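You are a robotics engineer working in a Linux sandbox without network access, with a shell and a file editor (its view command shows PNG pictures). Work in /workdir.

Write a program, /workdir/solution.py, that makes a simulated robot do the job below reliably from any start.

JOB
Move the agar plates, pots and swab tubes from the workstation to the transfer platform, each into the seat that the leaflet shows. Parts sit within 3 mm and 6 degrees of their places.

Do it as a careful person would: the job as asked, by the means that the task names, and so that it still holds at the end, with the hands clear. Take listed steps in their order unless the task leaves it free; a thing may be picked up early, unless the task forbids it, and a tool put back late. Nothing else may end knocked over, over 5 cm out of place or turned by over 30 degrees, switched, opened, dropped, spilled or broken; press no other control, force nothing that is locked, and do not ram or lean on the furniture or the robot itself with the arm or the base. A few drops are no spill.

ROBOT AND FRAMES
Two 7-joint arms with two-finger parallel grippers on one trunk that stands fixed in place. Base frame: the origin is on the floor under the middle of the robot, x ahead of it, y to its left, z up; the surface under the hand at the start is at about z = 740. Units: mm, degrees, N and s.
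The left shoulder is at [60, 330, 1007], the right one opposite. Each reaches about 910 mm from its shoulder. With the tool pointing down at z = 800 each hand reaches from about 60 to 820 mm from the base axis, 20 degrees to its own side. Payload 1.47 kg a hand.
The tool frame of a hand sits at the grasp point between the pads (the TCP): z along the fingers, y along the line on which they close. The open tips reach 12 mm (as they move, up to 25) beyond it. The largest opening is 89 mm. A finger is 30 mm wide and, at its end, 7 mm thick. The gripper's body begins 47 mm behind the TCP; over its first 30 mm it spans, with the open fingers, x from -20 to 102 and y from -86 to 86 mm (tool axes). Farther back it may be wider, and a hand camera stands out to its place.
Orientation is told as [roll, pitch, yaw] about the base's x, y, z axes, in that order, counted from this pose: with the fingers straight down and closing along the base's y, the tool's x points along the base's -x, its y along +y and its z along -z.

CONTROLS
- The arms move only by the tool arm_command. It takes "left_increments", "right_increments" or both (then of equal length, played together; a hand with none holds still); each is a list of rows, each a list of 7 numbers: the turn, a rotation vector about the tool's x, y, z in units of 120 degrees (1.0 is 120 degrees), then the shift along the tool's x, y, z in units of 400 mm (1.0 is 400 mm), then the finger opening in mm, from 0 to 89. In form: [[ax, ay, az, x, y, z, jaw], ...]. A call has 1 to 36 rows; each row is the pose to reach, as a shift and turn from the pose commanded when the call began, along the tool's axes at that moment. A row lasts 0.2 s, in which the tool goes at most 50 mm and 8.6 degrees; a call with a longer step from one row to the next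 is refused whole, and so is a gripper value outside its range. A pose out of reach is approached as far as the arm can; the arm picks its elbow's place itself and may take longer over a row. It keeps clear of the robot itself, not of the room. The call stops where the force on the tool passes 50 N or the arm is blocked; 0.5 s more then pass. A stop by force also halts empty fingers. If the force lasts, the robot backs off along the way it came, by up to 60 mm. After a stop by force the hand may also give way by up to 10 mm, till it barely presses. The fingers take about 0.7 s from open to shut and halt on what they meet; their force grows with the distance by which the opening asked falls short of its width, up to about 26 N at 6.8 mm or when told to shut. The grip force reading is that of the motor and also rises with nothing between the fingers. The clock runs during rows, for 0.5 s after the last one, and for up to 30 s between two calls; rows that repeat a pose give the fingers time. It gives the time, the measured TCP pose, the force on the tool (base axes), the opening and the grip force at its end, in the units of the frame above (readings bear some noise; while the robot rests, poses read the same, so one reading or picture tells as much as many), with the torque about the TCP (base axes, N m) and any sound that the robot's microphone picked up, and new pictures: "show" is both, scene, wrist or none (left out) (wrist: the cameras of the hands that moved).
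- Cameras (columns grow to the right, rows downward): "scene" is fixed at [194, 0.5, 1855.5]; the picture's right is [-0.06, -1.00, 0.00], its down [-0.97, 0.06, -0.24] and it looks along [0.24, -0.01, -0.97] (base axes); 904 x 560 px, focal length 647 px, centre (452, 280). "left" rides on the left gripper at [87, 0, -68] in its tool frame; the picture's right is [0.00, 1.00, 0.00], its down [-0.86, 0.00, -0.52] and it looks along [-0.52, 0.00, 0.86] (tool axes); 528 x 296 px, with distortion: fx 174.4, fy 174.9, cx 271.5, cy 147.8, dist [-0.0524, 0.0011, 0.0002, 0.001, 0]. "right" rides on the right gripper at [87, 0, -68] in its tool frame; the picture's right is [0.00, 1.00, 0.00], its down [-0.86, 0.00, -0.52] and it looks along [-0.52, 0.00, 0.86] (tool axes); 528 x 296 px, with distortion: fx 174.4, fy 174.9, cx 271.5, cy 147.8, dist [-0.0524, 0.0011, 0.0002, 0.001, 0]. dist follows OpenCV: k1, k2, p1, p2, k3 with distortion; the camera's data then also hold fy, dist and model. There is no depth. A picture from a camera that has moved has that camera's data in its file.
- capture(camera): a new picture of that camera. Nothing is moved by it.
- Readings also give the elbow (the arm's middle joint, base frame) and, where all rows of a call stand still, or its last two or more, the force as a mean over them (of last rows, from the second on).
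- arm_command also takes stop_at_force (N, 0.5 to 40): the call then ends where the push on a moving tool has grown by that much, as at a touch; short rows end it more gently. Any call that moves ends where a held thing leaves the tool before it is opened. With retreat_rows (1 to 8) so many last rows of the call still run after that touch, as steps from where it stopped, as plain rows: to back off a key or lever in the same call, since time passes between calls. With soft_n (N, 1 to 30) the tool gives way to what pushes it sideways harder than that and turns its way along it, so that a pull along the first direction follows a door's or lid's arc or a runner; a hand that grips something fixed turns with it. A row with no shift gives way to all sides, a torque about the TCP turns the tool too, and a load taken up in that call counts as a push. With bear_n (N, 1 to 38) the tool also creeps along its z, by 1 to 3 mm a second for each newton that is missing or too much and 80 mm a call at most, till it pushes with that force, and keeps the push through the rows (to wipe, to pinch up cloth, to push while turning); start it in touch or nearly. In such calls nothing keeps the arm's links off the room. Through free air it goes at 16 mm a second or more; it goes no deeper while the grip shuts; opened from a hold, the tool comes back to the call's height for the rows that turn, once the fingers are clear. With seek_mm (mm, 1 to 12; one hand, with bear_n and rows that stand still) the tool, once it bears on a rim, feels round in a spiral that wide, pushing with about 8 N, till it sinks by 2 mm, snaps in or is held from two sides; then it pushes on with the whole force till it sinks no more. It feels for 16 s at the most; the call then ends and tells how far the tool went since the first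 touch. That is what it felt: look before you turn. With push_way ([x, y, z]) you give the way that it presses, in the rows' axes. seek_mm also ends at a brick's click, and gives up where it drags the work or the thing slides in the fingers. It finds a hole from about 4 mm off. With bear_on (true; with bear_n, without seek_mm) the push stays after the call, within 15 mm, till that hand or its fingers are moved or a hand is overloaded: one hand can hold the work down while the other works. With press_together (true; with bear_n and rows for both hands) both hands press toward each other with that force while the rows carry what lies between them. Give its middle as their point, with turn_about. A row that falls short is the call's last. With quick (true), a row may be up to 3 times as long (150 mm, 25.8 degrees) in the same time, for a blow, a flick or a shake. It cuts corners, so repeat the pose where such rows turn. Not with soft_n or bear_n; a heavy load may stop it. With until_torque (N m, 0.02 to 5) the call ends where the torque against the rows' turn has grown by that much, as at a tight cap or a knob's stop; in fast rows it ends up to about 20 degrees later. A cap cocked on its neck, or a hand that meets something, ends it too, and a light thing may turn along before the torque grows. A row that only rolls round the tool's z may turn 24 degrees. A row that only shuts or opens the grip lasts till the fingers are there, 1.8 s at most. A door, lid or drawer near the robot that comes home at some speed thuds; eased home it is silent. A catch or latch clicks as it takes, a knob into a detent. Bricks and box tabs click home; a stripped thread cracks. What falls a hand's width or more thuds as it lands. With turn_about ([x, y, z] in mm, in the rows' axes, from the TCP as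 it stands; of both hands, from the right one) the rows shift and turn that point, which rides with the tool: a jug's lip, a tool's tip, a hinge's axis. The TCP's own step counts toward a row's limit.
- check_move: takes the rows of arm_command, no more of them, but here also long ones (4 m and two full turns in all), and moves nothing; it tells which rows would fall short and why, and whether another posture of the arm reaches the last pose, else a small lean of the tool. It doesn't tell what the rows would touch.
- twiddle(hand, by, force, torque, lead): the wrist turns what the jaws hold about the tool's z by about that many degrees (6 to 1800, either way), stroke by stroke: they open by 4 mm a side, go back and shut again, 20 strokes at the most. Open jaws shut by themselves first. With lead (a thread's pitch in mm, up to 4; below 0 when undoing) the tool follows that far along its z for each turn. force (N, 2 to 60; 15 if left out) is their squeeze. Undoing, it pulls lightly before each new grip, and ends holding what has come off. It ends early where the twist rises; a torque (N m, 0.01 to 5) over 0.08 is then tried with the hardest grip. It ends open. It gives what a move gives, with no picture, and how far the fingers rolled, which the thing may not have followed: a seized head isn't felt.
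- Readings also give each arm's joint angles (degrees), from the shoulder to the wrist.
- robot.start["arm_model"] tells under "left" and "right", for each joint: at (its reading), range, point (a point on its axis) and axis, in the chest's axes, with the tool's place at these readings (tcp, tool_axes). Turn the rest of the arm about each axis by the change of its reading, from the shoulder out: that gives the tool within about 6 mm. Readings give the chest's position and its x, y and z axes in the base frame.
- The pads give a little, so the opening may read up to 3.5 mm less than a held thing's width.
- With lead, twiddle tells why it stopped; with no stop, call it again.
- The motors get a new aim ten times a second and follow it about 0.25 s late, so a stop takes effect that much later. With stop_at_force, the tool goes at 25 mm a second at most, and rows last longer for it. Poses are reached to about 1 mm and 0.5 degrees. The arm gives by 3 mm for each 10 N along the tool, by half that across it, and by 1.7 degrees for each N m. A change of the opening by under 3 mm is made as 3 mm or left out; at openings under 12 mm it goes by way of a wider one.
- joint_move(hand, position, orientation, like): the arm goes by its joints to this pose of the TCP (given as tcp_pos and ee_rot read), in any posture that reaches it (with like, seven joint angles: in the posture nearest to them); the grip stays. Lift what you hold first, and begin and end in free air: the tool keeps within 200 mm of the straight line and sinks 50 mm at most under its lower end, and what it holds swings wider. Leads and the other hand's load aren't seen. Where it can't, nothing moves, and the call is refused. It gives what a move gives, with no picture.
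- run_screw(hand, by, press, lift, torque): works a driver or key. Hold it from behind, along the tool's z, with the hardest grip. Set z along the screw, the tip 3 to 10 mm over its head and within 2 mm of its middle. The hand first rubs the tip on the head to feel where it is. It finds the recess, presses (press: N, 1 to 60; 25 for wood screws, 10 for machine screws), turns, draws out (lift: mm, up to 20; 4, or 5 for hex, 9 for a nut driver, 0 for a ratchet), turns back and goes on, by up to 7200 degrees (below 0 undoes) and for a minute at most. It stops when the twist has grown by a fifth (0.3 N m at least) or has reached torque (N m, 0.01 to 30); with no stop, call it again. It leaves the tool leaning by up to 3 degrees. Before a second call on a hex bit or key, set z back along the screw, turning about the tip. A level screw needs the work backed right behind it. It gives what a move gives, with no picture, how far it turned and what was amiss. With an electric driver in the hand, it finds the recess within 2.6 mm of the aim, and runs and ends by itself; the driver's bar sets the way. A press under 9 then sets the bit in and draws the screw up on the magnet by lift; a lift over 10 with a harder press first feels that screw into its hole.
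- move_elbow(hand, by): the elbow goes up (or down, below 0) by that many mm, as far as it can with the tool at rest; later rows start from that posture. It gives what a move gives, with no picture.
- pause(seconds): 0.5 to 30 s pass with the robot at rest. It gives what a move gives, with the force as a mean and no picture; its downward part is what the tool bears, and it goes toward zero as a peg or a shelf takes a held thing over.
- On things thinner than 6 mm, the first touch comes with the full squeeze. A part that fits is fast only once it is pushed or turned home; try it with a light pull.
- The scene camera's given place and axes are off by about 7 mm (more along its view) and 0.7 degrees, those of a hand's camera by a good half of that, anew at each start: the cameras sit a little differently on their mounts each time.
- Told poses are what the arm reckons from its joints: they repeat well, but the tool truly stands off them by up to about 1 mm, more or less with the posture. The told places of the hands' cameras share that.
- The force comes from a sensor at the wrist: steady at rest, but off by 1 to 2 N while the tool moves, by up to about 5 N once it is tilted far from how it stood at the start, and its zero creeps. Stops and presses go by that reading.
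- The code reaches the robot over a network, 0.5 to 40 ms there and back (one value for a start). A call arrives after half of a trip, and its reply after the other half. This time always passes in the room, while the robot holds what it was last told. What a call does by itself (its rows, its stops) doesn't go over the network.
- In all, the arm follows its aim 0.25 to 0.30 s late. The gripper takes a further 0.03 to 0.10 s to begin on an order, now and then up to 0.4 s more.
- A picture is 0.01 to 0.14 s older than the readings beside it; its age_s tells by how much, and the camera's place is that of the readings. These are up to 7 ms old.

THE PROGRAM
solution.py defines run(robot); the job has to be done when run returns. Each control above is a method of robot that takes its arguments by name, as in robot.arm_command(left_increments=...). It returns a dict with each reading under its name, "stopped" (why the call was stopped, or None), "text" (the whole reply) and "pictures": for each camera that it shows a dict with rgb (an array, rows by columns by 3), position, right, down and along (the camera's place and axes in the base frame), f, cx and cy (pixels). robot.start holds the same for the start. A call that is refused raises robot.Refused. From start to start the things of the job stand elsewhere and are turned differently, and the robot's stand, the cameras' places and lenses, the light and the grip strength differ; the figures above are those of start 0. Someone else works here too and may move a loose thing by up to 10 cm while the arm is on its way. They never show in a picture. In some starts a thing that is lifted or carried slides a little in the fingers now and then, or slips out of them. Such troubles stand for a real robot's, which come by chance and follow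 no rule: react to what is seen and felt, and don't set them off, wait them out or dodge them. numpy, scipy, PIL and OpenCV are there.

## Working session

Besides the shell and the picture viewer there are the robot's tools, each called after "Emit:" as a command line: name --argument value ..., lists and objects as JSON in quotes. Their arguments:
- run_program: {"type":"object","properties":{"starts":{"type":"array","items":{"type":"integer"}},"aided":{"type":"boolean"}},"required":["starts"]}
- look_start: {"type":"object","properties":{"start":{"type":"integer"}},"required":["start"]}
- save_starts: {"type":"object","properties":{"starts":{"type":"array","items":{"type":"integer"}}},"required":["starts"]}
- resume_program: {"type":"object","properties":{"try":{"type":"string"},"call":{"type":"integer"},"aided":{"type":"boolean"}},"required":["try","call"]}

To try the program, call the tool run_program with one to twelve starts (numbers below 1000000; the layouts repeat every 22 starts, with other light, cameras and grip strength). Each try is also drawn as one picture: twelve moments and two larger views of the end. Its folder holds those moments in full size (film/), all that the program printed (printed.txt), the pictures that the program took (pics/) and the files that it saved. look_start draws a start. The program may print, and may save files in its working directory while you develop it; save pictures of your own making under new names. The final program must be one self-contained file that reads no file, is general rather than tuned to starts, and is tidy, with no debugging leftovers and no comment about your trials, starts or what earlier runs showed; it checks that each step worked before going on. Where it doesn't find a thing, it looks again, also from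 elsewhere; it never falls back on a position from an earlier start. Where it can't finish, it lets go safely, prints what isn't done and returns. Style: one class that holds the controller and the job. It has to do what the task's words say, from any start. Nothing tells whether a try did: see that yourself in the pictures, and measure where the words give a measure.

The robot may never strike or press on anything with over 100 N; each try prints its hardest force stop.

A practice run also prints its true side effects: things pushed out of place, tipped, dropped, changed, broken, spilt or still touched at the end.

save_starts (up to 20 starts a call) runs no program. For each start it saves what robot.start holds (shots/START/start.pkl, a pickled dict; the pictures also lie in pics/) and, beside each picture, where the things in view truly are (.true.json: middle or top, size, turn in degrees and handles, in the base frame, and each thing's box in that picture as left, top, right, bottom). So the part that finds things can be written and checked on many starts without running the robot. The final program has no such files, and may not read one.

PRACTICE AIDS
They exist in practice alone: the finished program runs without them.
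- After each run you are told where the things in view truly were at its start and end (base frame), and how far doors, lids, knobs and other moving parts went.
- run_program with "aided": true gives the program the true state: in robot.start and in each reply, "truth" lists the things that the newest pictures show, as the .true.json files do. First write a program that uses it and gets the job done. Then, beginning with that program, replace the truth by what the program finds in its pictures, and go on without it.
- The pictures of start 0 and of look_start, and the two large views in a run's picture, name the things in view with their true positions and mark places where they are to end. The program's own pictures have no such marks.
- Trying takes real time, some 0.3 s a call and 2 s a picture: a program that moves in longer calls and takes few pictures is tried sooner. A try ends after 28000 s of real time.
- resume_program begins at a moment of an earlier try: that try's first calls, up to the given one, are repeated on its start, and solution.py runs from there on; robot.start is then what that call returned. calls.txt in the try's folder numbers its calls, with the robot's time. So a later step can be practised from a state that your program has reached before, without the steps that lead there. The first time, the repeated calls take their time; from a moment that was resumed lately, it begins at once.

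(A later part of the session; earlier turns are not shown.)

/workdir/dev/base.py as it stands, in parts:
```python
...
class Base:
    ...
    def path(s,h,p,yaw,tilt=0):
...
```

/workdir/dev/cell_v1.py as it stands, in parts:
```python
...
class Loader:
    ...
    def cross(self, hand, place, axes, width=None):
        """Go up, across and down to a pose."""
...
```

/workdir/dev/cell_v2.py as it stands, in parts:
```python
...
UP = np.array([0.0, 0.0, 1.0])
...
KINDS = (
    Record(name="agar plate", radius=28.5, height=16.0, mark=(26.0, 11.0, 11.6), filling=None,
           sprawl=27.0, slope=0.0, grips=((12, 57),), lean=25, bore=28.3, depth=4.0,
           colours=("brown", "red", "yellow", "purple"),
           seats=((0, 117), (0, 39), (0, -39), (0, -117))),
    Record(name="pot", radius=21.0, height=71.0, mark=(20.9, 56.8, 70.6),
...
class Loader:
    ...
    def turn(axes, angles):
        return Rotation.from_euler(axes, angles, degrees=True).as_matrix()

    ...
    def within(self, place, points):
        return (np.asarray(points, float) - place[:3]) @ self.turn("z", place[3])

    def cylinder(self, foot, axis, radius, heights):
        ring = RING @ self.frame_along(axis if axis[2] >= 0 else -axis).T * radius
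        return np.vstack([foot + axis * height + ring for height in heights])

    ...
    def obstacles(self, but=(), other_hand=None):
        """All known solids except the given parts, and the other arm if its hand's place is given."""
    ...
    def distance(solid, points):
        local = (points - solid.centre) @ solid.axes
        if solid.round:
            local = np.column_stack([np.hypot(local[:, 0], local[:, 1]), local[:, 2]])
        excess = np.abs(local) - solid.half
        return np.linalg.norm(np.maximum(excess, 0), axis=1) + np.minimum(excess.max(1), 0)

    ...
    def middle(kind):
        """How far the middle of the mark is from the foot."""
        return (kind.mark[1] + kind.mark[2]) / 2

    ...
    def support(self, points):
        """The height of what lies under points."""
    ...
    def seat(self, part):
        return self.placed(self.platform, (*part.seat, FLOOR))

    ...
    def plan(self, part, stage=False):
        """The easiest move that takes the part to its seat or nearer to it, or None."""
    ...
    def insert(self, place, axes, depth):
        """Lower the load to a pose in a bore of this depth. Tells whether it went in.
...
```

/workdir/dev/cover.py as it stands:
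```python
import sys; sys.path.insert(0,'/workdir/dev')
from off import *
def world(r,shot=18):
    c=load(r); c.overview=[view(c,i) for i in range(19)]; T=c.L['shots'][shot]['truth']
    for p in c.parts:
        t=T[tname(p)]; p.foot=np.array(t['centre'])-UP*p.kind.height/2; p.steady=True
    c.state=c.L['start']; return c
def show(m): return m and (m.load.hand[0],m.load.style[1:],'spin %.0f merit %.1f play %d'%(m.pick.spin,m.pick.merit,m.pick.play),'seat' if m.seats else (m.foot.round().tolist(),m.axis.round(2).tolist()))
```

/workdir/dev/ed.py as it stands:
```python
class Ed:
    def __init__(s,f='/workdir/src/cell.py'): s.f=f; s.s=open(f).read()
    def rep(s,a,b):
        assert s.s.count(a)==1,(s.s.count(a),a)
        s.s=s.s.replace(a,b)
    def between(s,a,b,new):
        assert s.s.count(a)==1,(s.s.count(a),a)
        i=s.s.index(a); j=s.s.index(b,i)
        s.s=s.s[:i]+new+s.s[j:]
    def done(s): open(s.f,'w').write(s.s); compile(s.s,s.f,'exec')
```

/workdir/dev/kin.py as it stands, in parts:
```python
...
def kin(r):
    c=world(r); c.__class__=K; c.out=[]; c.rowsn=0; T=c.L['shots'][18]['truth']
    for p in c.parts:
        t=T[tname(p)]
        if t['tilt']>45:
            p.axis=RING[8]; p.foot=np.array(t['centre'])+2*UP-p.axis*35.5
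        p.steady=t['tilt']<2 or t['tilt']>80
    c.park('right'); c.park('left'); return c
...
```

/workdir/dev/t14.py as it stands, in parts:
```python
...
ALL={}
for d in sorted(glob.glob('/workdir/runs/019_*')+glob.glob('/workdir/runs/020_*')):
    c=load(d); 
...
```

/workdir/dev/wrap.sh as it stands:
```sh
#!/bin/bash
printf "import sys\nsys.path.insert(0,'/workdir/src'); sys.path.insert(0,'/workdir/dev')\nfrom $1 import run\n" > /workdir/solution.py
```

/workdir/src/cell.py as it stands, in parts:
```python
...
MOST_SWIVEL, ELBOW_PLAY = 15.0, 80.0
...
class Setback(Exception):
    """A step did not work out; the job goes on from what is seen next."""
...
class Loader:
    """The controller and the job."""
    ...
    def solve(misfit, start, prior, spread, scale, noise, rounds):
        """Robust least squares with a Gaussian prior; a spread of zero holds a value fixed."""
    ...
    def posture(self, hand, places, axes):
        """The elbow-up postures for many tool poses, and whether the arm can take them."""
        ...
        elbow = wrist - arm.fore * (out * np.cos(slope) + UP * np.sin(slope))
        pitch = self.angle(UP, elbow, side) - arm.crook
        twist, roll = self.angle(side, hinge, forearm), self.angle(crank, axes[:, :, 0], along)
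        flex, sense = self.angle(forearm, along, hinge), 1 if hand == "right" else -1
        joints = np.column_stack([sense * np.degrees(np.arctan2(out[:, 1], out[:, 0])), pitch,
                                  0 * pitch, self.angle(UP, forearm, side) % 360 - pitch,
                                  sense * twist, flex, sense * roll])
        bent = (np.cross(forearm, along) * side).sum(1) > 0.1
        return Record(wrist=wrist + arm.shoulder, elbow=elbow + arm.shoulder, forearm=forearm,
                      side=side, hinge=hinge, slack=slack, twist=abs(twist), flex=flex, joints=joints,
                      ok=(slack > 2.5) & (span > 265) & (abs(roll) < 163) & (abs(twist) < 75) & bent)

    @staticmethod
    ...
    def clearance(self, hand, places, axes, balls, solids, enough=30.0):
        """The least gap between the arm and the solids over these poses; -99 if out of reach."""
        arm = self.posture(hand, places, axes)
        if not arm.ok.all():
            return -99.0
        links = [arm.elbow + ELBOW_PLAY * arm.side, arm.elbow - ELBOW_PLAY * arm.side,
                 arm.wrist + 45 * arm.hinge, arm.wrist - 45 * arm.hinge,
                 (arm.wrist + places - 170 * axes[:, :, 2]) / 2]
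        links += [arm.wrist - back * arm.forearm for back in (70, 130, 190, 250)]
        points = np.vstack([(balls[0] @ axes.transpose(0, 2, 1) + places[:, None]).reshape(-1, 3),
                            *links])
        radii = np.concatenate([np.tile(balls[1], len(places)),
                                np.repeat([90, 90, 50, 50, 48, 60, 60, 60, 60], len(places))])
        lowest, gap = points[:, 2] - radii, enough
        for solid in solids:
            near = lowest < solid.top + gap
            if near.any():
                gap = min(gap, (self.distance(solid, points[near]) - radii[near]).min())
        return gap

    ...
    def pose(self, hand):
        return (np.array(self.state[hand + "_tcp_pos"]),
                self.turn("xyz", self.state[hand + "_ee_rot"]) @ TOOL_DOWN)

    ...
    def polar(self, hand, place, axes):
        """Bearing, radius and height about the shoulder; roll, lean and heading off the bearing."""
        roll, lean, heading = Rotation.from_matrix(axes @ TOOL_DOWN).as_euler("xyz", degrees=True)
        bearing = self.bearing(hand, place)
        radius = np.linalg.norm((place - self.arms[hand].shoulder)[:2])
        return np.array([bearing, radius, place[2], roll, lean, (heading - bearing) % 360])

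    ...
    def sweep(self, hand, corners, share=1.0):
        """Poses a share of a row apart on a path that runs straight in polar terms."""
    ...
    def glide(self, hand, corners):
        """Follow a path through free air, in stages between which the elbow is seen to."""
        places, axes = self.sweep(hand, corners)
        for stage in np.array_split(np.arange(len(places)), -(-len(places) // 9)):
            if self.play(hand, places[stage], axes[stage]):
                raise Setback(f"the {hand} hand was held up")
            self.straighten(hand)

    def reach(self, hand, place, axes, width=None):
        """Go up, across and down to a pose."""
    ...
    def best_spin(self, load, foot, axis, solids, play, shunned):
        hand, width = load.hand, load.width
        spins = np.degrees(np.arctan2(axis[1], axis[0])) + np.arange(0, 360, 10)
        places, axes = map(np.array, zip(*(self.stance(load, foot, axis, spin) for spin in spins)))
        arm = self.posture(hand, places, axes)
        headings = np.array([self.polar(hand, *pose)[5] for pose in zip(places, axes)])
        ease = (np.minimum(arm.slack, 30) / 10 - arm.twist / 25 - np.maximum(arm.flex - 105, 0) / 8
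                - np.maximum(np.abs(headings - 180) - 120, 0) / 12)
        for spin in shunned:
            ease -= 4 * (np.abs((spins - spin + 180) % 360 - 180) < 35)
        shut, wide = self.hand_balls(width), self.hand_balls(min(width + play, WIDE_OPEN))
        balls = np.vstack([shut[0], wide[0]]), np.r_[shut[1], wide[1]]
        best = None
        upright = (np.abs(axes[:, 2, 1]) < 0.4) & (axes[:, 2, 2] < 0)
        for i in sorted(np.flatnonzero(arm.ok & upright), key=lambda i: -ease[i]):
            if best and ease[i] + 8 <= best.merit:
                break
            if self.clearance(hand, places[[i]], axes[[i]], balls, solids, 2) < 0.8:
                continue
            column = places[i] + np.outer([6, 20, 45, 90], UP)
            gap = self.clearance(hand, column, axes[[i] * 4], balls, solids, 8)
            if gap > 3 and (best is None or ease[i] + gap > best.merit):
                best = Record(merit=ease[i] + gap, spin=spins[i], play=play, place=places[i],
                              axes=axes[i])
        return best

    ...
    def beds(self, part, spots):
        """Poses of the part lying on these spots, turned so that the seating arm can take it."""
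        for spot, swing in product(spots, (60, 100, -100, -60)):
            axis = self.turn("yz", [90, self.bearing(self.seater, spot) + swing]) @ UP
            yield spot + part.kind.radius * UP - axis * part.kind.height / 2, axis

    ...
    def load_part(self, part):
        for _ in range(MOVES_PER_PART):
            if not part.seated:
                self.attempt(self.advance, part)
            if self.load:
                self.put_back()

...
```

```bash
cd /workdir/dev; cat > cov2.py <<'E'
import sys; sys.path.insert(0,'/workdir/dev')
from cover import *
import cell_v2
rng=np.random.default_rng(int(sys.argv[1])); N=int(sys.argv[2]); both=len(sys.argv)>3
res={}
for r in ('020_start46','020_start60','020_start50','020_start45'):
    c=world('/workdir/runs/'+r)
    for name,k,mode in (('inv',0,'inv'),('plate',0,'up'),('pot',4,'lie'),('potup',4,'up'),('tube',7,'lie')):
        for i,p in enumerate(c.parts):
            if i<k: p.foot=c.seat(p); p.seated=True
        p=c.parts[k]; keep=p.foot; n=0
        while n<N:
            m=np.array([rng.uniform(230,680),c.platform[1]+rng.uniform(-250,520),0]); lev=float(c.support(m))
            if lev>c.table+10: continue
            if mode=='lie':
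                p.axis=c.turn('yz',[90-p.kind.slope,rng.uniform(0,360)])@UP; p.foot=m+UP*(lev+p.kind.radius)-p.axis*c.middle(p.kind)
            else: p.axis=UP; p.foot=m+UP*lev
            p.inverted=mode=='inv'; p.steady=True; p.staged=False
            pts=c.cylinder(p.foot,p.axis,p.kind.radius,np.linspace(0,p.kind.height,5))
            if min(c.distance(s,pts).min() for s in c.obstacles([p.name])[1:] if s.top>c.table+10)<1: continue
            n+=1; out=[]
            for cls in (Loader,cell_v2.Loader)[:1+both]:
                c.__class__=cls
                if cls is not Loader:
                    old=[q.kind for q in c.parts]
                    for q in c.parts: q.kind=cell_v2.KINDS[KINDS.index(q.kind)]
                t=time.time(); mv=c.plan(p); out.append((mv is not None,time.time()-t))
                if cls is not Loader:
                    for q,o in zip(c.parts,old): q.kind=o
            c.__class__=Loader
            res.setdefault(name,[]).append(out)
            if not out[0][0]: print(r[4:],name,'none at',m.round()[:2],c.within(c.platform,m).round()[:2],p.axis.round(1),out[1:] and out[1][0],flush=True)
        p.foot=keep; p.axis=UP; p.inverted=False
for k,v in res.items(): print(k,np.array(v).mean(0).round(2).tolist(),np.array(v)[...,1].max().round(1))
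E
(timeout 560 python cov2.py 1 8 b > /tmp/c1.txt 2>&1 &) ; timeout 560 python cov2.py 2 8 b > /tmp/c2.txt 2>&1; sleep 20; cat /tmp/c1.txt /tmp/c2.txt
```

```text
start46 pot none at [267. 274.] [-289.  410.] [ 0.6 -0.8  0.1] True
start50 inv none at [ 245. -353.] [-310.   83.] [0. 0. 1.] True
start50 potup none at [ 231. -402.] [-324.   34.] [0. 0. 1.] True
start45 tube none at [ 231. -360.] [-326. -124.] [-0.2 -1.   0. ] False
inv [[0.97, 0.56], [1.0, 0.46]] 2.2
plate [[1.0, 0.39], [1.0, 0.37]] 1.7
pot [[0.97, 0.79], [1.0, 0.41]] 4.8
potup [[0.97, 0.45], [1.0, 0.43]] 2.6
tube [[0.97, 0.6], [0.97, 0.56]] 4.2
start46 plate none at [ 278. -304.] [-280. -168.] [0. 0. 1.] True
/workdir/src/cell.py:1371: UserWarning: Gimbal lock detected. Setting third angle to zero since it is not possible to uniquely determine all angles.
  best = self.best_spin(load, foot, axis, solids, play, shunned)
start46 tube none at [476. 226.] [-80. 361.] [-0.8  0.6  0. ] False
/workdir/dev/cell_v2.py:1369: UserWarning: Gimbal lock detected. Setting third angle to zero since it is not possible to uniquely determine all angles.
  best = self.best_spin(load, foot, axis, solids, play, shunned)
start50 inv none at [ 279. -353.] [-276.   83.] [0. 0. 1.] True
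start45 plate none at [ 242. -419.] [-316. -183.] [0. 0. 1.] True
start45 tube none at [646. -21.] [ 90. 214.] [0.9 0.5 0. ] False
inv [[0.97, 0.65], [1.0, 0.52]] 2.4
plate [[0.94, 0.67], [1.0, 0.48]] 2.8
pot [[1.0, 0.5], [1.0, 0.37]] 3.8
potup [[1.0, 0.35], [1.0, 0.31]] 2.2
tube [[0.94, 0.92], [0.94, 0.79]] 5.7
```

```bash
cd /workdir/dev; python - <<'E'
from ed import Ed
e=Ed()
e.rep('''        return Record(wrist=wrist + arm.shoulder, elbow=elbow + arm.shoulder, forearm=forearm,
                      side=side, hinge=hinge, slack=slack, twist=abs(twist), flex=flex, joints=joints,
                      ok=(slack > 2.5) & (span > 265) & (abs(roll) < 163) & (abs(twist) < 75) & bent)
''','''        return Record(wrist=wrist + arm.shoulder, elbow=elbow + arm.shoulder, forearm=forearm,
                      side=side, hinge=hinge, span=span, slack=slack, twist=abs(twist), flex=flex,
                      joints=joints, ok=(slack > 2.5) & (abs(roll) < 163) & (abs(twist) < 75) & bent)
''')
e.rep('''        """The least gap between the arm and the solids over these poses; -99 if out of reach."""
''','''        """The least gap between the arm and the solids over these poses; -99 if out of reach.

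        A tightly folded arm swings its elbow about, so that counts as a small gap too.
        """
''')
e.rep('''        lowest, gap = points[:, 2] - radii, enough
''','''        lowest, gap = points[:, 2] - radii, min(enough, (arm.span.min() - 190) / 3.2)
''')
e.rep('''        headings = np.array([self.polar(hand, *pose)[5] for pose in zip(places, axes)])
        ease = (np.minimum(arm.slack, 30) / 10 - arm.twist / 25 - np.maximum(arm.flex - 105, 0) / 8
                - np.maximum(np.abs(headings - 180) - 120, 0) / 12)
''','''        roll = np.abs(arm.joints[:, 6])
        ease = (np.minimum(arm.slack, 30) / 10 - arm.twist / 25 - np.maximum(arm.flex - 105, 0) / 8
                - np.maximum(roll - 120, 0) / 12 - np.maximum(290 - arm.span, 0) / 15)
''')
e.done()
E
(timeout 560 python cov2.py 1 8 > /tmp/c1.txt 2>&1 &) ; timeout 560 python cov2.py 2 8 > /tmp/c2.txt 2>&1;  python kin.py ../runs/020_start{45,46,48,50,58,60,62,63} 2>&1; cat /tmp/c1.txt /tmp/c2.txt
```

```text
ns/020_start45 pur:r0 yel:l15s yel:r0 red:r0s red:r0 bro:r25 blu:r0 ora:l0s ora:r0 gre:r0 gre:r15 bla:r25 pin:r15 rows 954 cpu 9
ns/020_start46 pur:l0s pur:r0 yel:r15 red:l15s red:r0 bro:r0 blu:l0s blu:r0 ora:r0 gre:l60s gre:r0 gre:r35 bla:r35 pin:r25 rows 1105 cpu 8
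ns/020_start48 pur:r15 yel:r0s yel:r0 red:l25s red:r0 bro:l0s bro:r0 blu:l15s blu:r0 ora:r0 gre:r0s gre:r0 gre:r15 bla:r25 pin:r15 rows 1047 cpu 8
ns/020_start50 pur:r25 yel:r0 red:r0 bro:r0 blu:r0 ora:r35 gre:r45 gre:r0 bla:r15 pin:r0 rows 777 cpu 6
ns/020_start58 pur:r15 yel:l0s yel:r0 red:r15s red:r0 bro:r0 blu:r35 ora:l25s ora:r0 gre:r25 gre:r35 bla:r35 pin:r25 rows 952 cpu 10
ns/020_start60 pur:r25 yel:r0 red:r15 bro:r0 blu:l0s blu:r0 ora:r15 gre:r15 gre:r25 bla:r35 pin:r15 rows 768 cpu 7
ns/020_start62 pur:l0s pur:r0 yel:r0 red:r15 bro:r15 blu:r0 ora:l35s ora:r0 gre:r0s gre:r0 gre:r35 bla:r35 pin:r25 rows 935 cpu 10
ns/020_start63 pur:r15 yel:l0s yel:r0 red:r0 bro:r15 blu:r35 ora:l15s ora:r0 gre:l45s gre:r0 gre:r35 bla:r35 pin:r25 rows 1005 cpu 9
start45 tube none at [ 231. -360.] [-326. -124.] [-0.2 -1.   0. ] []
inv [[1.0, 0.49]] 1.9
plate [[1.0, 0.43]] 1.4
pot [[1.0, 0.41]] 1.0
potup [[1.0, 0.49]] 2.6
tube [[0.97, 0.53]] 4.2
start46 tube none at [476. 226.] [-80. 361.] [-0.8  0.6  0. ] []
start45 tube none at [646. -21.] [ 90. 214.] [0.9 0.5 0. ] []
inv [[1.0, 0.57]] 1.8
plate [[1.0, 0.5]] 2.4
pot [[1.0, 0.43]] 2.2
potup [[1.0, 0.35]] 1.9
tube [[0.94, 0.71]] 4.1
```

```bash
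cd /workdir; dev/wrap.sh devrun; cat solution.py; sed -i 's/^CAP=620/CAP=900/' dev/devrun.py
```

```text
import sys
sys.path.insert(0,'/workdir/src'); sys.path.insert(0,'/workdir/dev')
from devrun import run
```

Emit:
run_program --starts '[58,65,62,66,67,68,69,70,71,72,73,74]' --aided true

```text
start 58: the program ran to its end; ended at 538 s after 314 calls; force stops 0; side effects: tp swab green is still touched; picture: runs/021_start58/film.png
truly, at the start (base frame, mm): brown agar plate middle [550.0, 141.0, 754.0], turned 11.0 degrees; red agar plate middle [736.0, 49.0, 751.0], turned 161.0 degrees; yellow agar plate middle [757.0, 303.0, 754.0], turned -89.0 degrees; purple agar plate middle [393.0, 253.0, 748.0], turned 128.0 degrees; green-capped pot middle [625.0, 232.0, 781.0], turned -137.0 degrees; orange-capped pot middle [828.0, 191.0, 775.0], turned 31.0 degrees; blue-capped pot middle [517.0, 386.0, 775.0], turned 118.0 degrees; pink-capped swab tube middle [729.0, 105.0, 788.0], turned -90.0 degrees; black-capped swab tube middle [729.0, 195.0, 788.0], turned -90.0 degrees; green-capped swab tube middle [729.0, 150.0, 788.0], turned -90.0 degrees
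truly, at the end (base frame, mm): brown agar plate middle [557.0, -19.0, 800.0], turned 1.0 degrees; red agar plate middle [557.0, -96.0, 800.0], turned 157.0 degrees; yellow agar plate middle [556.0, -174.0, 800.0], turned 135.0 degrees; purple agar plate middle [558.0, -251.0, 800.0], turned 78.0 degrees; green-capped pot middle [644.0, -8.0, 827.0], turned -127.0 degrees; orange-capped pot middle [643.0, -71.0, 827.0], turned -109.0 degrees; blue-capped pot middle [643.0, -135.0, 827.0], turned 29.0 degrees; pink-capped swab tube middle [729.0, 105.0, 788.0], turned -90.0 degrees; black-capped swab tube middle [729.0, 195.0, 788.0], turned -90.0 degrees; green-capped swab tube middle [529.0, -208.0, 936.0], turned -31.0 degrees; leaflet middle [883.0, -110.0, 873.0], turned -90.0 degrees

start 65: the program ran to its end; ended at 523 s after 326 calls; force stops 0; side effects: none; picture: runs/021_start65/film.png
truly, at the start (base frame, mm): brown agar plate middle [665.0, 187.0, 754.0], turned -149.0 degrees; red agar plate middle [661.0, 100.0, 754.0], turned -81.0 degrees; yellow agar plate middle [490.0, 262.0, 751.0], turned 12.0 degrees; purple agar plate middle [652.0, 11.0, 754.0], turned -159.0 degrees; green-capped pot middle [452.0, 62.0, 775.0], turned 108.0 degrees; orange-capped pot middle [910.0, 97.0, 775.0], turned -46.0 degrees; blue-capped pot middle [734.0, 301.0, 775.0], turned 141.0 degrees; pink-capped swab tube middle [729.0, 5.0, 788.0], turned -90.0 degrees; black-capped swab tube middle [729.0, 95.0, 788.0], turned -90.0 degrees; green-capped swab tube middle [729.0, 50.0, 788.0], turned -90.0 degrees
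truly, at the end (base frame, mm): brown agar plate middle [556.0, -118.0, 800.0], turned 101.0 degrees; red agar plate middle [557.0, -195.0, 800.0], turned -82.0 degrees; yellow agar plate middle [558.0, -273.0, 800.0], turned -95.0 degrees; purple agar plate middle [557.0, -351.0, 800.0], turned 121.0 degrees; green-capped pot middle [644.0, -108.0, 827.0], turned 88.0 degrees; orange-capped pot middle [644.0, -171.0, 827.0], turned 154.0 degrees; blue-capped pot middle [644.0, -234.0, 827.0], turned 61.0 degrees; pink-capped swab tube middle [644.0, -289.0, 834.0], turned -120.0 degrees; black-capped swab tube middle [644.0, -330.0, 834.0], turned -120.0 degrees; green-capped swab tube middle [645.0, -369.0, 834.0], turned -120.0 degrees
Done: all parts are in their seats.

start 62: the program ran to its end; ended at 540 s after 330 calls; force stops 0; side effects: none; picture: runs/021_start62/film.png
truly, at the start (base frame, mm): brown agar plate middle [646.0, 150.0, 754.0], turned 22.0 degrees; red agar plate middle [360.0, 233.0, 748.0], turned -118.0 degrees; yellow agar plate middle [527.0, 137.0, 754.0], turned 99.0 degrees; purple agar plate middle [738.0, 329.0, 754.0], turned -35.0 degrees; green-capped pot middle [596.0, 50.0, 779.0], turned -36.0 degrees; orange-capped pot middle [904.0, 202.0, 775.0], turned 40.0 degrees; blue-capped pot middle [423.0, 38.0, 775.0], turned 131.0 degrees; pink-capped swab tube middle [729.0, 105.0, 788.0], turned -90.0 degrees; black-capped swab tube middle [729.0, 195.0, 788.0], turned -90.0 degrees; green-capped swab tube middle [729.0, 150.0, 788.0], turned -90.0 degrees
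truly, at the end (base frame, mm): brown agar plate middle [558.0, -17.0, 800.0], turned 12.0 degrees; red agar plate middle [558.0, -96.0, 800.0], turned -139.0 degrees; yellow agar plate middle [557.0, -173.0, 800.0], turned 68.0 degrees; purple agar plate middle [558.0, -252.0, 800.0], turned -166.0 degrees; green-capped pot middle [644.0, -8.0, 827.0], turned 114.0 degrees; orange-capped pot middle [644.0, -71.0, 827.0], turned -80.0 degrees; blue-capped pot middle [644.0, -134.0, 827.0], turned 0.0 degrees; pink-capped swab tube middle [644.0, -189.0, 834.0], turned -110.0 degrees; black-capped swab tube middle [644.0, -230.0, 834.0], turned 158.0 degrees; green-capped swab tube middle [644.0, -269.0, 834.0], turned 2.0 degrees
Done: all parts are in their seats.

start 66: the program ran to its end; ended at 520 s after 323 calls; force stops 0; side effects: none; picture: runs/021_start66/film.png
truly, at the start (base frame, mm): brown agar plate middle [366.0, 57.0, 748.0], turned 52.0 degrees; red agar plate middle [636.0, 176.0, 754.0], turned -70.0 degrees; yellow agar plate middle [576.0, 70.0, 754.0], turned 123.0 degrees; purple agar plate middle [626.0, 305.0, 748.0], turned -77.0 degrees; green-capped pot middle [440.0, 297.0, 775.0], turned 116.0 degrees; orange-capped pot middle [394.0, 168.0, 775.0], turned 165.0 degrees; blue-capped pot middle [711.0, 260.0, 775.0], turned 170.0 degrees; pink-capped swab tube middle [729.0, 5.0, 788.0], turned -90.0 degrees; black-capped swab tube middle [729.0, 95.0, 788.0], turned -90.0 degrees; green-capped swab tube middle [729.0, 50.0, 788.0], turned -90.0 degrees
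truly, at the end (base frame, mm): brown agar plate middle [556.0, -118.0, 800.0], turned 2.0 degrees; red agar plate middle [557.0, -195.0, 800.0], turned -80.0 degrees; yellow agar plate middle [556.0, -275.0, 800.0], turned -15.0 degrees; purple agar plate middle [558.0, -352.0, 800.0], turned 161.0 degrees; green-capped pot middle [644.0, -108.0, 827.0], turned 76.0 degrees; orange-capped pot middle [644.0, -171.0, 827.0], turned 125.0 degrees; blue-capped pot middle [644.0, -234.0, 827.0], turned 90.0 degrees; pink-capped swab tube middle [644.0, -289.0, 834.0], turned -123.0 degrees; black-capped swab tube middle [644.0, -330.0, 834.0], turned -120.0 degrees; green-capped swab tube middle [645.0, -370.0, 834.0], turned -123.0 degrees
Done: all parts are in their seats.

start 67: the program ran to its end; ended at 533 s after 328 calls; force stops 0; side effects: none; picture: runs/021_start67/film.png
truly, at the start (base frame, mm): brown agar plate middle [620.0, 232.0, 754.0], turned 111.0 degrees; red agar plate middle [548.0, -39.0, 753.0], turned -133.0 degrees; yellow agar plate middle [782.0, 204.0, 752.0], turned -84.0 degrees; purple agar plate middle [612.0, 101.0, 754.0], turned 167.0 degrees; green-capped pot middle [716.0, -187.0, 775.0], turned -29.0 degrees; orange-capped pot middle [755.0, 312.0, 775.0], turned 71.0 degrees; blue-capped pot middle [524.0, 59.0, 781.0], turned -104.0 degrees; pink-capped swab tube middle [729.0, 5.0, 788.0], turned -90.0 degrees; black-capped swab tube middle [729.0, 95.0, 788.0], turned -90.0 degrees; green-capped swab tube middle [729.0, 50.0, 788.0], turned -90.0 degrees
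truly, at the end (base frame, mm): brown agar plate middle [557.0, -118.0, 800.0], turned -9.0 degrees; red agar plate middle [556.0, -196.0, 800.0], turned 75.0 degrees; yellow agar plate middle [558.0, -274.0, 800.0], turned -74.0 degrees; purple agar plate middle [558.0, -352.0, 800.0], turned 87.0 degrees; green-capped pot middle [644.0, -110.0, 827.0], turned -99.0 degrees; orange-capped pot middle [644.0, -171.0, 827.0], turned 1.0 degrees; blue-capped pot middle [644.0, -235.0, 827.0], turned -134.0 degrees; pink-capped swab tube middle [645.0, -290.0, 834.0], turned -119.0 degrees; black-capped swab tube middle [645.0, -329.0, 834.0], turned -120.0 degrees; green-capped swab tube middle [645.0, -370.0, 834.0], turned -120.0 degrees
Done: all parts are in their seats.

start 68: the program ran to its end; ended at 540 s after 323 calls; force stops 0; side effects: tp swab green is still touched; picture: runs/021_start68/film.png
truly, at the start (base frame, mm): brown agar plate middle [565.0, 96.0, 754.0], turned -26.0 degrees; red agar plate middle [821.0, 243.0, 748.0], turned -118.0 degrees; yellow agar plate middle [566.0, 254.0, 754.0], turned 31.0 degrees; purple agar plate middle [687.0, 274.0, 754.0], turned -95.0 degrees; green-capped pot middle [440.0, 281.0, 759.0], turned 96.0 degrees; orange-capped pot middle [412.0, 89.0, 775.0], turned -18.0 degrees; blue-capped pot middle [564.0, 395.0, 775.0], turned -145.0 degrees; pink-capped swab tube middle [729.0, 105.0, 788.0], turned -90.0 degrees; black-capped swab tube middle [729.0, 195.0, 788.0], turned -90.0 degrees; green-capped swab tube middle [729.0, 150.0, 788.0], turned -90.0 degrees
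truly, at the end (base frame, mm): brown agar plate middle [556.0, -17.0, 800.0], turned -36.0 degrees; red agar plate middle [557.0, -95.0, 800.0], turned -59.0 degrees; yellow agar plate middle [557.0, -173.0, 800.0], turned 11.0 degrees; purple agar plate middle [556.0, -251.0, 800.0], turned 174.0 degrees; green-capped pot middle [644.0, -9.0, 827.0], turned 142.0 degrees; orange-capped pot middle [644.0, -71.0, 827.0], turned -68.0 degrees; blue-capped pot middle [644.0, -135.0, 827.0], turned 125.0 degrees; pink-capped swab tube middle [729.0, 105.0, 788.0], turned -90.0 degrees; black-capped swab tube middle [729.0, 195.0, 788.0], turned -90.0 degrees; green-capped swab tube middle [529.0, -209.0, 893.0], turned -32.0 degrees; leaflet middle [874.0, -38.0, 873.0], turned -93.0 degrees

start 69: the program ran to its end; ended at 787 s after 488 calls; force stops 0; side effects: none; picture: runs/021_start69/film.png
truly, at the start (base frame, mm): brown agar plate middle [686.0, -11.0, 754.0], turned -174.0 degrees; red agar plate middle [750.0, 115.0, 754.0], turned 86.0 degrees; yellow agar plate middle [568.0, 196.0, 753.0], turned 12.0 degrees; purple agar plate middle [593.0, 27.0, 754.0], turned 2.0 degrees; green-capped pot middle [653.0, 102.0, 781.0], turned 7.0 degrees; orange-capped pot middle [712.0, 288.0, 775.0], turned -178.0 degrees; blue-capped pot middle [656.0, -101.0, 775.0], turned 168.0 degrees; pink-capped swab tube middle [779.0, -45.0, 788.0], turned -90.0 degrees; black-capped swab tube middle [779.0, 45.0, 788.0], turned -90.0 degrees; green-capped swab tube middle [779.0, 0.0, 788.0], turned -90.0 degrees
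truly, at the end (base frame, mm): brown agar plate middle [607.0, -167.0, 800.0], turned 146.0 degrees; red agar plate middle [607.0, -245.0, 800.0], turned 21.0 degrees; yellow agar plate middle [607.0, -324.0, 800.0], turned -97.0 degrees; purple agar plate middle [608.0, -402.0, 800.0], turned -39.0 degrees; green-capped pot middle [693.0, -159.0, 827.0], turned 17.0 degrees; orange-capped pot middle [694.0, -222.0, 827.0], turned 102.0 degrees; blue-capped pot middle [694.0, -284.0, 827.0], turned 148.0 degrees; pink-capped swab tube middle [694.0, -339.0, 834.0], turned -110.0 degrees; black-capped swab tube middle [694.0, -380.0, 834.0], turned 76.0 degrees; green-capped swab tube middle [694.0, -420.0, 834.0], turned -120.0 degrees
Done: all parts are in their seats.

start 70: the program ran to its end; ended at 885 s after 523 calls; force stops 0; side effects: none; picture: runs/021_start70/film.png
truly, at the start (base frame, mm): brown agar plate middle [551.0, 331.0, 748.0], turned -13.0 degrees; red agar plate middle [846.0, 122.0, 748.0], turned 0.0 degrees; yellow agar plate middle [460.0, 255.0, 751.0], turned 64.0 degrees; purple agar plate middle [588.0, 153.0, 754.0], turned -32.0 degrees; green-capped pot middle [651.0, -45.0, 779.0], turned -14.0 degrees; orange-capped pot middle [534.0, -11.0, 781.0], turned 112.0 degrees; blue-capped pot middle [780.0, 300.0, 775.0], turned -59.0 degrees; pink-capped swab tube middle [729.0, 5.0, 788.0], turned -90.0 degrees; black-capped swab tube middle [729.0, 95.0, 788.0], turned -90.0 degrees; green-capped swab tube middle [729.0, 50.0, 788.0], turned -90.0 degrees
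truly, at the end (base frame, mm): brown agar plate middle [557.0, -117.0, 800.0], turned -151.0 degrees; red agar plate middle [557.0, -197.0, 800.0], turned -19.0 degrees; yellow agar plate middle [557.0, -275.0, 800.0], turned -178.0 degrees; purple agar plate middle [557.0, -351.0, 800.0], turned -77.0 degrees; green-capped pot middle [645.0, -108.0, 827.0], turned 130.0 degrees; orange-capped pot middle [644.0, -171.0, 827.0], turned 91.0 degrees; blue-capped pot middle [644.0, -234.0, 827.0], turned -141.0 degrees; pink-capped swab tube middle [644.0, -289.0, 834.0], turned -120.0 degrees; black-capped swab tube middle [644.0, -329.0, 834.0], turned -121.0 degrees; green-capped swab tube middle [643.0, -370.0, 834.0], turned -121.0 degrees
Done: all parts are in their seats.

start 71: the program ran to its end; ended at 516 s after 296 calls; force stops 0; side effects: none; picture: runs/021_start71/film.png
truly, at the start (base frame, mm): brown agar plate middle [511.0, 3.0, 754.0], turned -61.0 degrees; red agar plate middle [543.0, 192.0, 754.0], turned 170.0 degrees; yellow agar plate middle [532.0, 314.0, 748.0], turned 64.0 degrees; purple agar plate middle [644.0, 146.0, 754.0], turned -25.0 degrees; green-capped pot middle [648.0, 308.0, 775.0], turned 133.0 degrees; orange-capped pot middle [864.0, 134.0, 775.0], turned 18.0 degrees; blue-capped pot middle [675.0, 58.0, 781.0], turned 174.0 degrees; pink-capped swab tube middle [729.0, 5.0, 788.0], turned -90.0 degrees; black-capped swab tube middle [729.0, 95.0, 788.0], turned -90.0 degrees; green-capped swab tube middle [729.0, 50.0, 788.0], turned -90.0 degrees
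truly, at the end (base frame, mm): brown agar plate middle [557.0, -118.0, 800.0], turned -71.0 degrees; red agar plate middle [557.0, -195.0, 800.0], turned 140.0 degrees; yellow agar plate middle [557.0, -273.0, 800.0], turned -67.0 degrees; purple agar plate middle [558.0, -351.0, 800.0], turned -84.0 degrees; green-capped pot middle [644.0, -108.0, 827.0], turned -167.0 degrees; orange-capped pot middle [644.0, -171.0, 827.0], turned 28.0 degrees; blue-capped pot middle [645.0, -235.0, 827.0], turned 154.0 degrees; pink-capped swab tube middle [644.0, -289.0, 834.0], turned -120.0 degrees; black-capped swab tube middle [645.0, -330.0, 834.0], turned -120.0 degrees; green-capped swab tube middle [645.0, -370.0, 834.0], turned -122.0 degrees
Done: all parts are in their seats.

start 72: the program ran to its end; ended at 457 s after 273 calls; force stops 0; side effects: none; picture: runs/021_start72/film.png
truly, at the start (base frame, mm): brown agar plate middle [684.0, -24.0, 754.0], turned -174.0 degrees; red agar plate middle [410.0, 12.0, 748.0], turned 86.0 degrees; yellow agar plate middle [603.0, 116.0, 748.0], turned 62.0 degrees; purple agar plate middle [750.0, 103.0, 748.0], turned 171.0 degrees; green-capped pot middle [923.0, -182.0, 775.0], turned -100.0 degrees; orange-capped pot middle [876.0, -85.0, 775.0], turned -24.0 degrees; blue-capped pot middle [641.0, -118.0, 781.0], turned 50.0 degrees; pink-capped swab tube middle [729.0, -195.0, 788.0], turned -90.0 degrees; black-capped swab tube middle [729.0, -105.0, 788.0], turned -90.0 degrees; green-capped swab tube middle [729.0, -150.0, 788.0], turned -90.0 degrees
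truly, at the end (base frame, mm): brown agar plate middle [558.0, -317.0, 800.0], turned 166.0 degrees; red agar plate middle [557.0, -396.0, 800.0], turned 36.0 degrees; yellow agar plate middle [557.0, -473.0, 800.0], turned 12.0 degrees; purple agar plate middle [558.0, -551.0, 800.0], turned 131.0 degrees; green-capped pot middle [644.0, -309.0, 827.0], turned -180.0 degrees; orange-capped pot middle [644.0, -371.0, 827.0], turned -135.0 degrees; blue-capped pot middle [645.0, -434.0, 827.0], turned 10.0 degrees; pink-capped swab tube middle [644.0, -489.0, 834.0], turned -120.0 degrees; black-capped swab tube middle [645.0, -530.0, 834.0], turned -120.0 degrees; green-capped swab tube middle [644.0, -570.0, 834.0], turned -130.0 degrees
Done: all parts are in their seats.

start 73: the program ran to its end; ended at 537 s after 320 calls; force stops 0; side effects: none; picture: runs/021_start73/film.png
truly, at the start (base frame, mm): brown agar plate middle [618.0, 65.0, 754.0], turned -94.0 degrees; red agar plate middle [883.0, 203.0, 748.0], turned 146.0 degrees; yellow agar plate middle [583.0, 162.0, 754.0], turned -61.0 degrees; purple agar plate middle [333.0, 232.0, 748.0], turned -51.0 degrees; green-capped pot middle [500.0, 347.0, 775.0], turned -144.0 degrees; orange-capped pot middle [647.0, 248.0, 781.0], turned 171.0 degrees; blue-capped pot middle [669.0, 148.0, 781.0], turned -21.0 degrees; pink-capped swab tube middle [729.0, 55.0, 788.0], turned -90.0 degrees; black-capped swab tube middle [729.0, 145.0, 788.0], turned -90.0 degrees; green-capped swab tube middle [729.0, 100.0, 788.0], turned -90.0 degrees
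truly, at the end (base frame, mm): brown agar plate middle [558.0, -67.0, 800.0], turned -53.0 degrees; red agar plate middle [556.0, -145.0, 800.0], turned 145.0 degrees; yellow agar plate middle [556.0, -223.0, 800.0], turned -71.0 degrees; purple agar plate middle [557.0, -301.0, 800.0], turned -132.0 degrees; green-capped pot middle [644.0, -58.0, 827.0], turned 76.0 degrees; orange-capped pot middle [644.0, -121.0, 827.0], turned -119.0 degrees; blue-capped pot middle [644.0, -184.0, 827.0], turned -51.0 degrees; pink-capped swab tube middle [644.0, -239.0, 834.0], turned -111.0 degrees; black-capped swab tube middle [643.0, -280.0, 834.0], turned 150.0 degrees; green-capped swab tube middle [644.0, -319.0, 834.0], turned -110.0 degrees
Done: all parts are in their seats.

start 74: the program ran to its end; ended at 554 s after 331 calls; force stops 0; side effects: none; picture: runs/021_start74/film.png
truly, at the start (base frame, mm): brown agar plate middle [615.0, 427.0, 748.0], turned 125.0 degrees; red agar plate middle [536.0, 121.0, 754.0], turned 78.0 degrees; yellow agar plate middle [389.0, 174.0, 748.0], turned 104.0 degrees; purple agar plate middle [533.0, 262.0, 754.0], turned -119.0 degrees; green-capped pot middle [823.0, 92.0, 775.0], turned -120.0 degrees; orange-capped pot middle [647.0, 186.0, 781.0], turned 38.0 degrees; blue-capped pot middle [748.0, 327.0, 781.0], turned -147.0 degrees; pink-capped swab tube middle [729.0, 105.0, 788.0], turned -90.0 degrees; black-capped swab tube middle [729.0, 195.0, 788.0], turned -90.0 degrees; green-capped swab tube middle [729.0, 150.0, 788.0], turned -90.0 degrees
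truly, at the end (base frame, mm): brown agar plate middle [558.0, -18.0, 800.0], turned 66.0 degrees; red agar plate middle [558.0, -95.0, 800.0], turned 61.0 degrees; yellow agar plate middle [558.0, -174.0, 800.0], turned 64.0 degrees; purple agar plate middle [557.0, -252.0, 800.0], turned -159.0 degrees; green-capped pot middle [644.0, -8.0, 827.0], turned 110.0 degrees; orange-capped pot middle [645.0, -71.0, 827.0], turned -85.0 degrees; blue-capped pot middle [643.0, -135.0, 827.0], turned 143.0 degrees; pink-capped swab tube middle [645.0, -190.0, 834.0], turned -110.0 degrees; black-capped swab tube middle [644.0, -230.0, 834.0], turned 151.0 degrees; green-capped swab tube middle [643.0, -270.0, 834.0], turned 2.0 degrees
Done: all parts are in their seats.
```

```bash
cd /workdir; tail -22 runs/021_start58/dev.txt | cut -c1-200; echo; tail -12 runs/021_start68/dev.txt | cut -c1-200; grep -h STATS runs/021_*/dev.txt
```

```text
[302 516s cpu43] PLAN green swab tube [729. 150. 746.] (('right', 35, (76, 15)), 'spin 200 merit 10.2 play 18', 'seat')
[304 520s cpu43]    straighten right [ 46.  56. -16.  57.   2.  35.  19.] [ 38.  55.  -0.  56. -16.  37.  27.] t 1.2 [0. 0. 1.] 
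[305 520s cpu43]   sight 55 green swab tube: err [-1.7  1.1  0.1] tilt 0/0 steady n5
[308 524s cpu43]   sight 56 green swab tube: err [-2.2  0.9  0.1] tilt 0/0 steady n5
[314 535s cpu44] STOPPED arm_command stopped in row 8 (right hand): the arm was blocked (forearm on something outside); the commanded pose is now the measured one
[314 538s cpu44] REACH FAIL right [  5. 587. 931.   0.  35. 275.] [ 14. 481. 980.  -0.  35. 244.] [ 89. -32. -79. 127.   1.  47. -71.] the right hand was held up
[314 538s cpu44] SETBACK the right hand was held up
[314 538s cpu44] Traceback (most recent call last):
  File "/workdir/dev/devrun.py", line 127, in run
    d.run(); d.result()
    ~~~~~^^
  File "/workdir/src/cell.py", line 1666, in run
    self.load_part(part)
    ~~~~~~~~~~~~~~^^^^^^
  File "/workdir/src/cell.py", line 1647, in load_part
    self.put_back()
    ~~~~~~~~~~~~~^^
  File "/workdir/src/cell.py", line 1589, in put_back
    poses = back * (part.steady and part.axis[2] > 0.7) + list(self.beds(part, spots)) + back
            ~~~~~^~~~~~~~~~~~~~~~~~~~~~~~~~~~~~~~~~~~~~
TypeError: can't multiply sequence by non-int of type 'numpy.bool'


    ~~~~~^^
  File "/workdir/src/cell.py", line 1666, in run
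    self.load_part(part)
    ~~~~~~~~~~~~~~^^^^^^
  File "/workdir/src/cell.py", line 1647, in load_part
    self.put_back()
    ~~~~~~~~~~~~~^^
  File "/workdir/src/cell.py", line 1589, in put_back
    poses = back * (part.steady and part.axis[2] > 0.7) + list(self.beds(part, spots)) + back
            ~~~~~^~~~~~~~~~~~~~~~~~~~~~~~~~~~~~~~~~~~~~
TypeError: can't multiply sequence by non-int of type 'numpy.bool'

[330 540s cpu48] STATS swivel 86 elbow -354 jm 25
[326 522s cpu48] STATS swivel 28 elbow -167 jm 21
[323 520s cpu42] STATS swivel 31 elbow -175 jm 24
[328 532s cpu51] STATS swivel 38 elbow -184 jm 24
[488 787s cpu82] STATS swivel 31 elbow -133 jm 37
[523 885s cpu61] STATS swivel 28 elbow -180 jm 31
[296 516s cpu48] STATS swivel 43 elbow -165 jm 26
[273 456s cpu44] STATS swivel 46 elbow -28 jm 22
[320 537s cpu48] STATS swivel 43 elbow -200 jm 28
[331 554s cpu52] STATS swivel 74 elbow -282 jm 30
```

```bash
cd /workdir/dev; cat > dls.py <<'E'
import sys; sys.path.insert(0,'/workdir/dev')
from kin import *
def fk2(m,q):
    P=np.array(m['point'],float); A=np.array(m['axis'],float); A/=np.linalg.norm(A,axis=1)[:,None]; T=np.array(m['tcp'],float); X=np.array(m['tool_axes'],float).T; d=np.radians(np.array(q)-m['at'])
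    for i in range(7):
        R=cv2.Rodrigues(A[i]*d[i])[0]; o=P[i].copy()
        P[i:]=(P[i:]-o)@R.T+o; A[i:]=A[i:]@R.T; T=R@(T-o)+o; X=R@X
    return P,A,T,X
class D(K):
    ey=999; sw=0; nst=0; ncall=0
    def ik(s,hand,q,place,axes,n=4):
        m=s.L['start']['arm_model'][hand]; ch=np.array(s.L['start']['chest position'])
        for it in range(n):
            P,A,T,X=fk2(m,q)
            e=np.r_[(place-ch-T)/1000,cv2.Rodrigues(axes@X.T)[0].ravel()*0.3]
            J=np.vstack([np.cross(A,T-P).T/1000,A.T*0.3])
            q=q+np.degrees(J.T@np.linalg.solve(J@J.T+1e-6*np.eye(6),e))
        return q,P+ch
    def play(s,hand,places,axes,settle=0,**o):
        if not hasattr(s,'q'): s.q={}
        p0,a0=s.pose(hand)
        q=s.q.get(hand)
        if q is None: q=s.ik(hand,s.posture(hand,p0[None],a0[None]).joints[0],p0,a0)[0]
        q0=q; ey=999
        for p,a in zip(places,axes):
            rv=Rotation.from_matrix(a@a0.T).as_rotvec()
            for f in (.34,.67,1):
                q,P=s.ik(hand,q,p0+(p-p0)*f,cv2.Rodrigues(rv*f)[0]@a0,1 if f<1 else 2)
            p0,a0=p,a; s.sw=max(s.sw,abs(q[2]))
            if hand=='right': ey=min(ey,P[2][1]-s.platform[1],P[3][1]-s.platform[1])
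        s.ey=min(s.ey,ey); s.ncall+=1
        if V and (abs(q[2])>35 or ey<-300): print('   ',hand,len(places),q0.round(),q.round(),s.polar(hand,p,a).round(),round(ey))
        super().play(hand,places,axes); s.q[hand]=q; s.state[hand+'_joint angles']=q.tolist(); return False
    def command(s,control,hand,position,orientation,like):
        s.q[hand]=s.ik(hand,np.array(like),*s.pose(hand))[0]; s.state[hand+'_joint angles']=s.q[hand].tolist(); s.nst+=1
    straighten=Loader.straighten
R.joint_move=None
if __name__=='__main__':
    for r in sys.argv[1:]:
        c=kin(r); c.__class__=D; c.q={}
        for p in c.parts: c.load_part(p)
        print(r[8:],' '.join(c.out) if not V else '','swivel %.0f elbow %.0f jm %d calls %d'%(c.sw,c.ey,c.nst,c.ncall),flush=True)
E
V=1 python dls.py ../runs/021_start{58,62,74}; grep -h straighten ../runs/021_start{62,74}/dev.txt | awk '{gsub(/[\[\]]/," "); for(i=1;i<=NF;i++) if($i=="straighten"){ s=$(i+4); if(s<0)s=-s; if(s>30) print $0}}' | cut -c1-170
```

```text
    right 7 [-12. -34.  14. 150.   8.  63. -33.] [-18. -17.  42. 142.  14.  51.  38.] [ 25. 375. 895.   0.   0. 131.] -170
    right 8 [ 40. -16.  -4. 144. -31.  20.  42.] [ 89. -36. -79. 127.  -3.  47. -68.] [ 14. 480. 982.   0.  35. 245.] -367
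021_start58  swivel 79 elbow -367 jm 19 calls 178
    right 8 [ 38. -16.  -1. 145. -29.  20.  41.] [ 88. -33. -79. 127.   0.  47. -71.] [ 14. 480. 982.   0.  35. 245.] -356
021_start62  swivel 79 elbow -356 jm 12 calls 171
    right 8 [ 33. -16.   3. 145. -26.  20.  39.] [ 86. -28. -78. 127.   8.  47. -76.] [ 14. 480. 982.   0.  35. 245.] -332
021_start74  swivel 78 elbow -332 jm 20 calls 177
 273 449s cpu45     straighten right   93. -34. -86. 131.  -1.  41. -73.     13.   -0.  -13.  128.   44.   53. -105.  t 2.6  0. 0. 0.  LOADED
 293 482s cpu46     straighten right  -18. -14.  49. 144. -29.  20.  63.    30.  -9.   2. 141. -48.  26.  76.  t 1.7  0. 0. 1.  LOADED
 1 2s cpu0     straighten left  -91. -18.  72. 108.  18.  79. 156.   -10.  -4.   1. 108.   0.  76. 171.  t 2.4  -0.  0.  0.  
 274 464s cpu48     straighten right   79. -18. -74. 127.  21.  49. -86.      5.   -4.   -5.  125.   41.   58. -100.  t 3.1  -0. -0.  0.  LOADED
 294 497s cpu49     straighten right  -13. -13.  44. 143. -33.  22.  66.    31.  -9.   1. 141. -49.  27.  77.  t 1.5   0.  0. -1.  LOADED
```

```bash
cd /workdir/dev; python - <<'E'
from ed import Ed
e=Ed()
e.between('''    def glide(self, hand, corners):''','''    def reach(self''','''    def glide(self, hand, corners):
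        """Follow a path through free air, in stages between which the elbow is seen to.

        The arm swivels its elbow in place of turning its shoulder or twisting its forearm, so the
        stages are short where those joints have far to go.
        """
        places, axes = self.sweep(hand, [corners[0], *corners])
        joints = self.posture(hand, places, axes).joints
        strain = np.abs(np.diff(joints[:, [0, 4]], axis=0)) @ [0.3, 1] + 0.3
        stages = np.r_[-1, (np.cumsum(strain) - strain / 2) // MOST_SWIVEL]
        for stage in np.unique(stages[1:]):
            if self.play(hand, places[stages == stage], axes[stages == stage]):
                raise Setback(f"the {hand} hand was held up")
            self.straighten(hand)

''')
e.rep("MOST_SWIVEL, ELBOW_PLAY = 15.0, 80.0","MOST_SWIVEL, ELBOW_PLAY = 12.0, 80.0")
e.rep("poses = back * (part.steady and part.axis[2] > 0.7) + list(self.beds(part, spots)) + back",
"""racked = part.steady and part.axis[2] > 0.7
            poses = (back if racked else []) + list(self.beds(part, spots)) + back""")
e.done()
E
(python dls.py ../runs/021_start{58,62,74,68,73} > /tmp/d1.txt 2>&1 &);  python dls.py ../runs/020_start{46,60,63,45,50}; sleep 3; cat /tmp/d1.txt
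```

```text
020_start46 pur:l0s pur:r0 yel:r15 red:l15s red:r0 bro:r0 blu:l0s blu:r0 ora:r0 gre:l60s gre:r0 gre:r35 bla:r35 pin:r25 swivel 40 elbow -262 jm 30 calls 221
020_start60 pur:r25 yel:r0 red:r15 bro:r0 blu:l0s blu:r0 ora:r15 gre:r15 gre:r25 bla:r35 pin:r15 swivel 25 elbow -220 jm 19 calls 154
020_start63 pur:r15 yel:l0s yel:r0 red:r0 bro:r15 blu:r35 ora:l15s ora:r0 gre:l45s gre:r0 gre:r35 bla:r35 pin:r25 swivel 33 elbow -262 jm 32 calls 214
020_start45 pur:r0 yel:l15s yel:r0 red:r0s red:r0 bro:r25 blu:r0 ora:l0s ora:r0 gre:r0 gre:r15 bla:r25 pin:r15 swivel 35 elbow -158 jm 18 calls 165
020_start50 pur:r25 yel:r0 red:r0 bro:r0 blu:r0 ora:r35 gre:r45 gre:r0 bla:r15 pin:r0 swivel 30 elbow 31 jm 17 calls 154
021_start58 pur:r15 yel:l0s yel:r0 red:l15s red:r0 bro:r0 blu:r35 ora:l25s ora:r0 gre:r25 gre:r35 bla:r35 pin:r25 swivel 44 elbow -258 jm 32 calls 210
021_start62 pur:l0s pur:r0 yel:r0 red:r15 bro:r15 blu:r0 ora:l35s ora:r0 gre:r0s gre:r0 gre:r35 bla:r35 pin:r25 swivel 39 elbow -262 jm 23 calls 188
021_start74 pur:r15 yel:r0 red:r0 bro:l0s bro:r0 blu:l0s blu:r0 ora:r25 gre:l25s gre:r0 gre:r35 bla:r35 pin:r25 swivel 26 elbow -262 jm 27 calls 199
021_start68 pur:l0s pur:r0 yel:r15 red:l15s red:r0 bro:r0 blu:l0s blu:r0 ora:r0 gre:l60s gre:r0 gre:r35 bla:r35 pin:r25 swivel 40 elbow -263 jm 30 calls 219
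```

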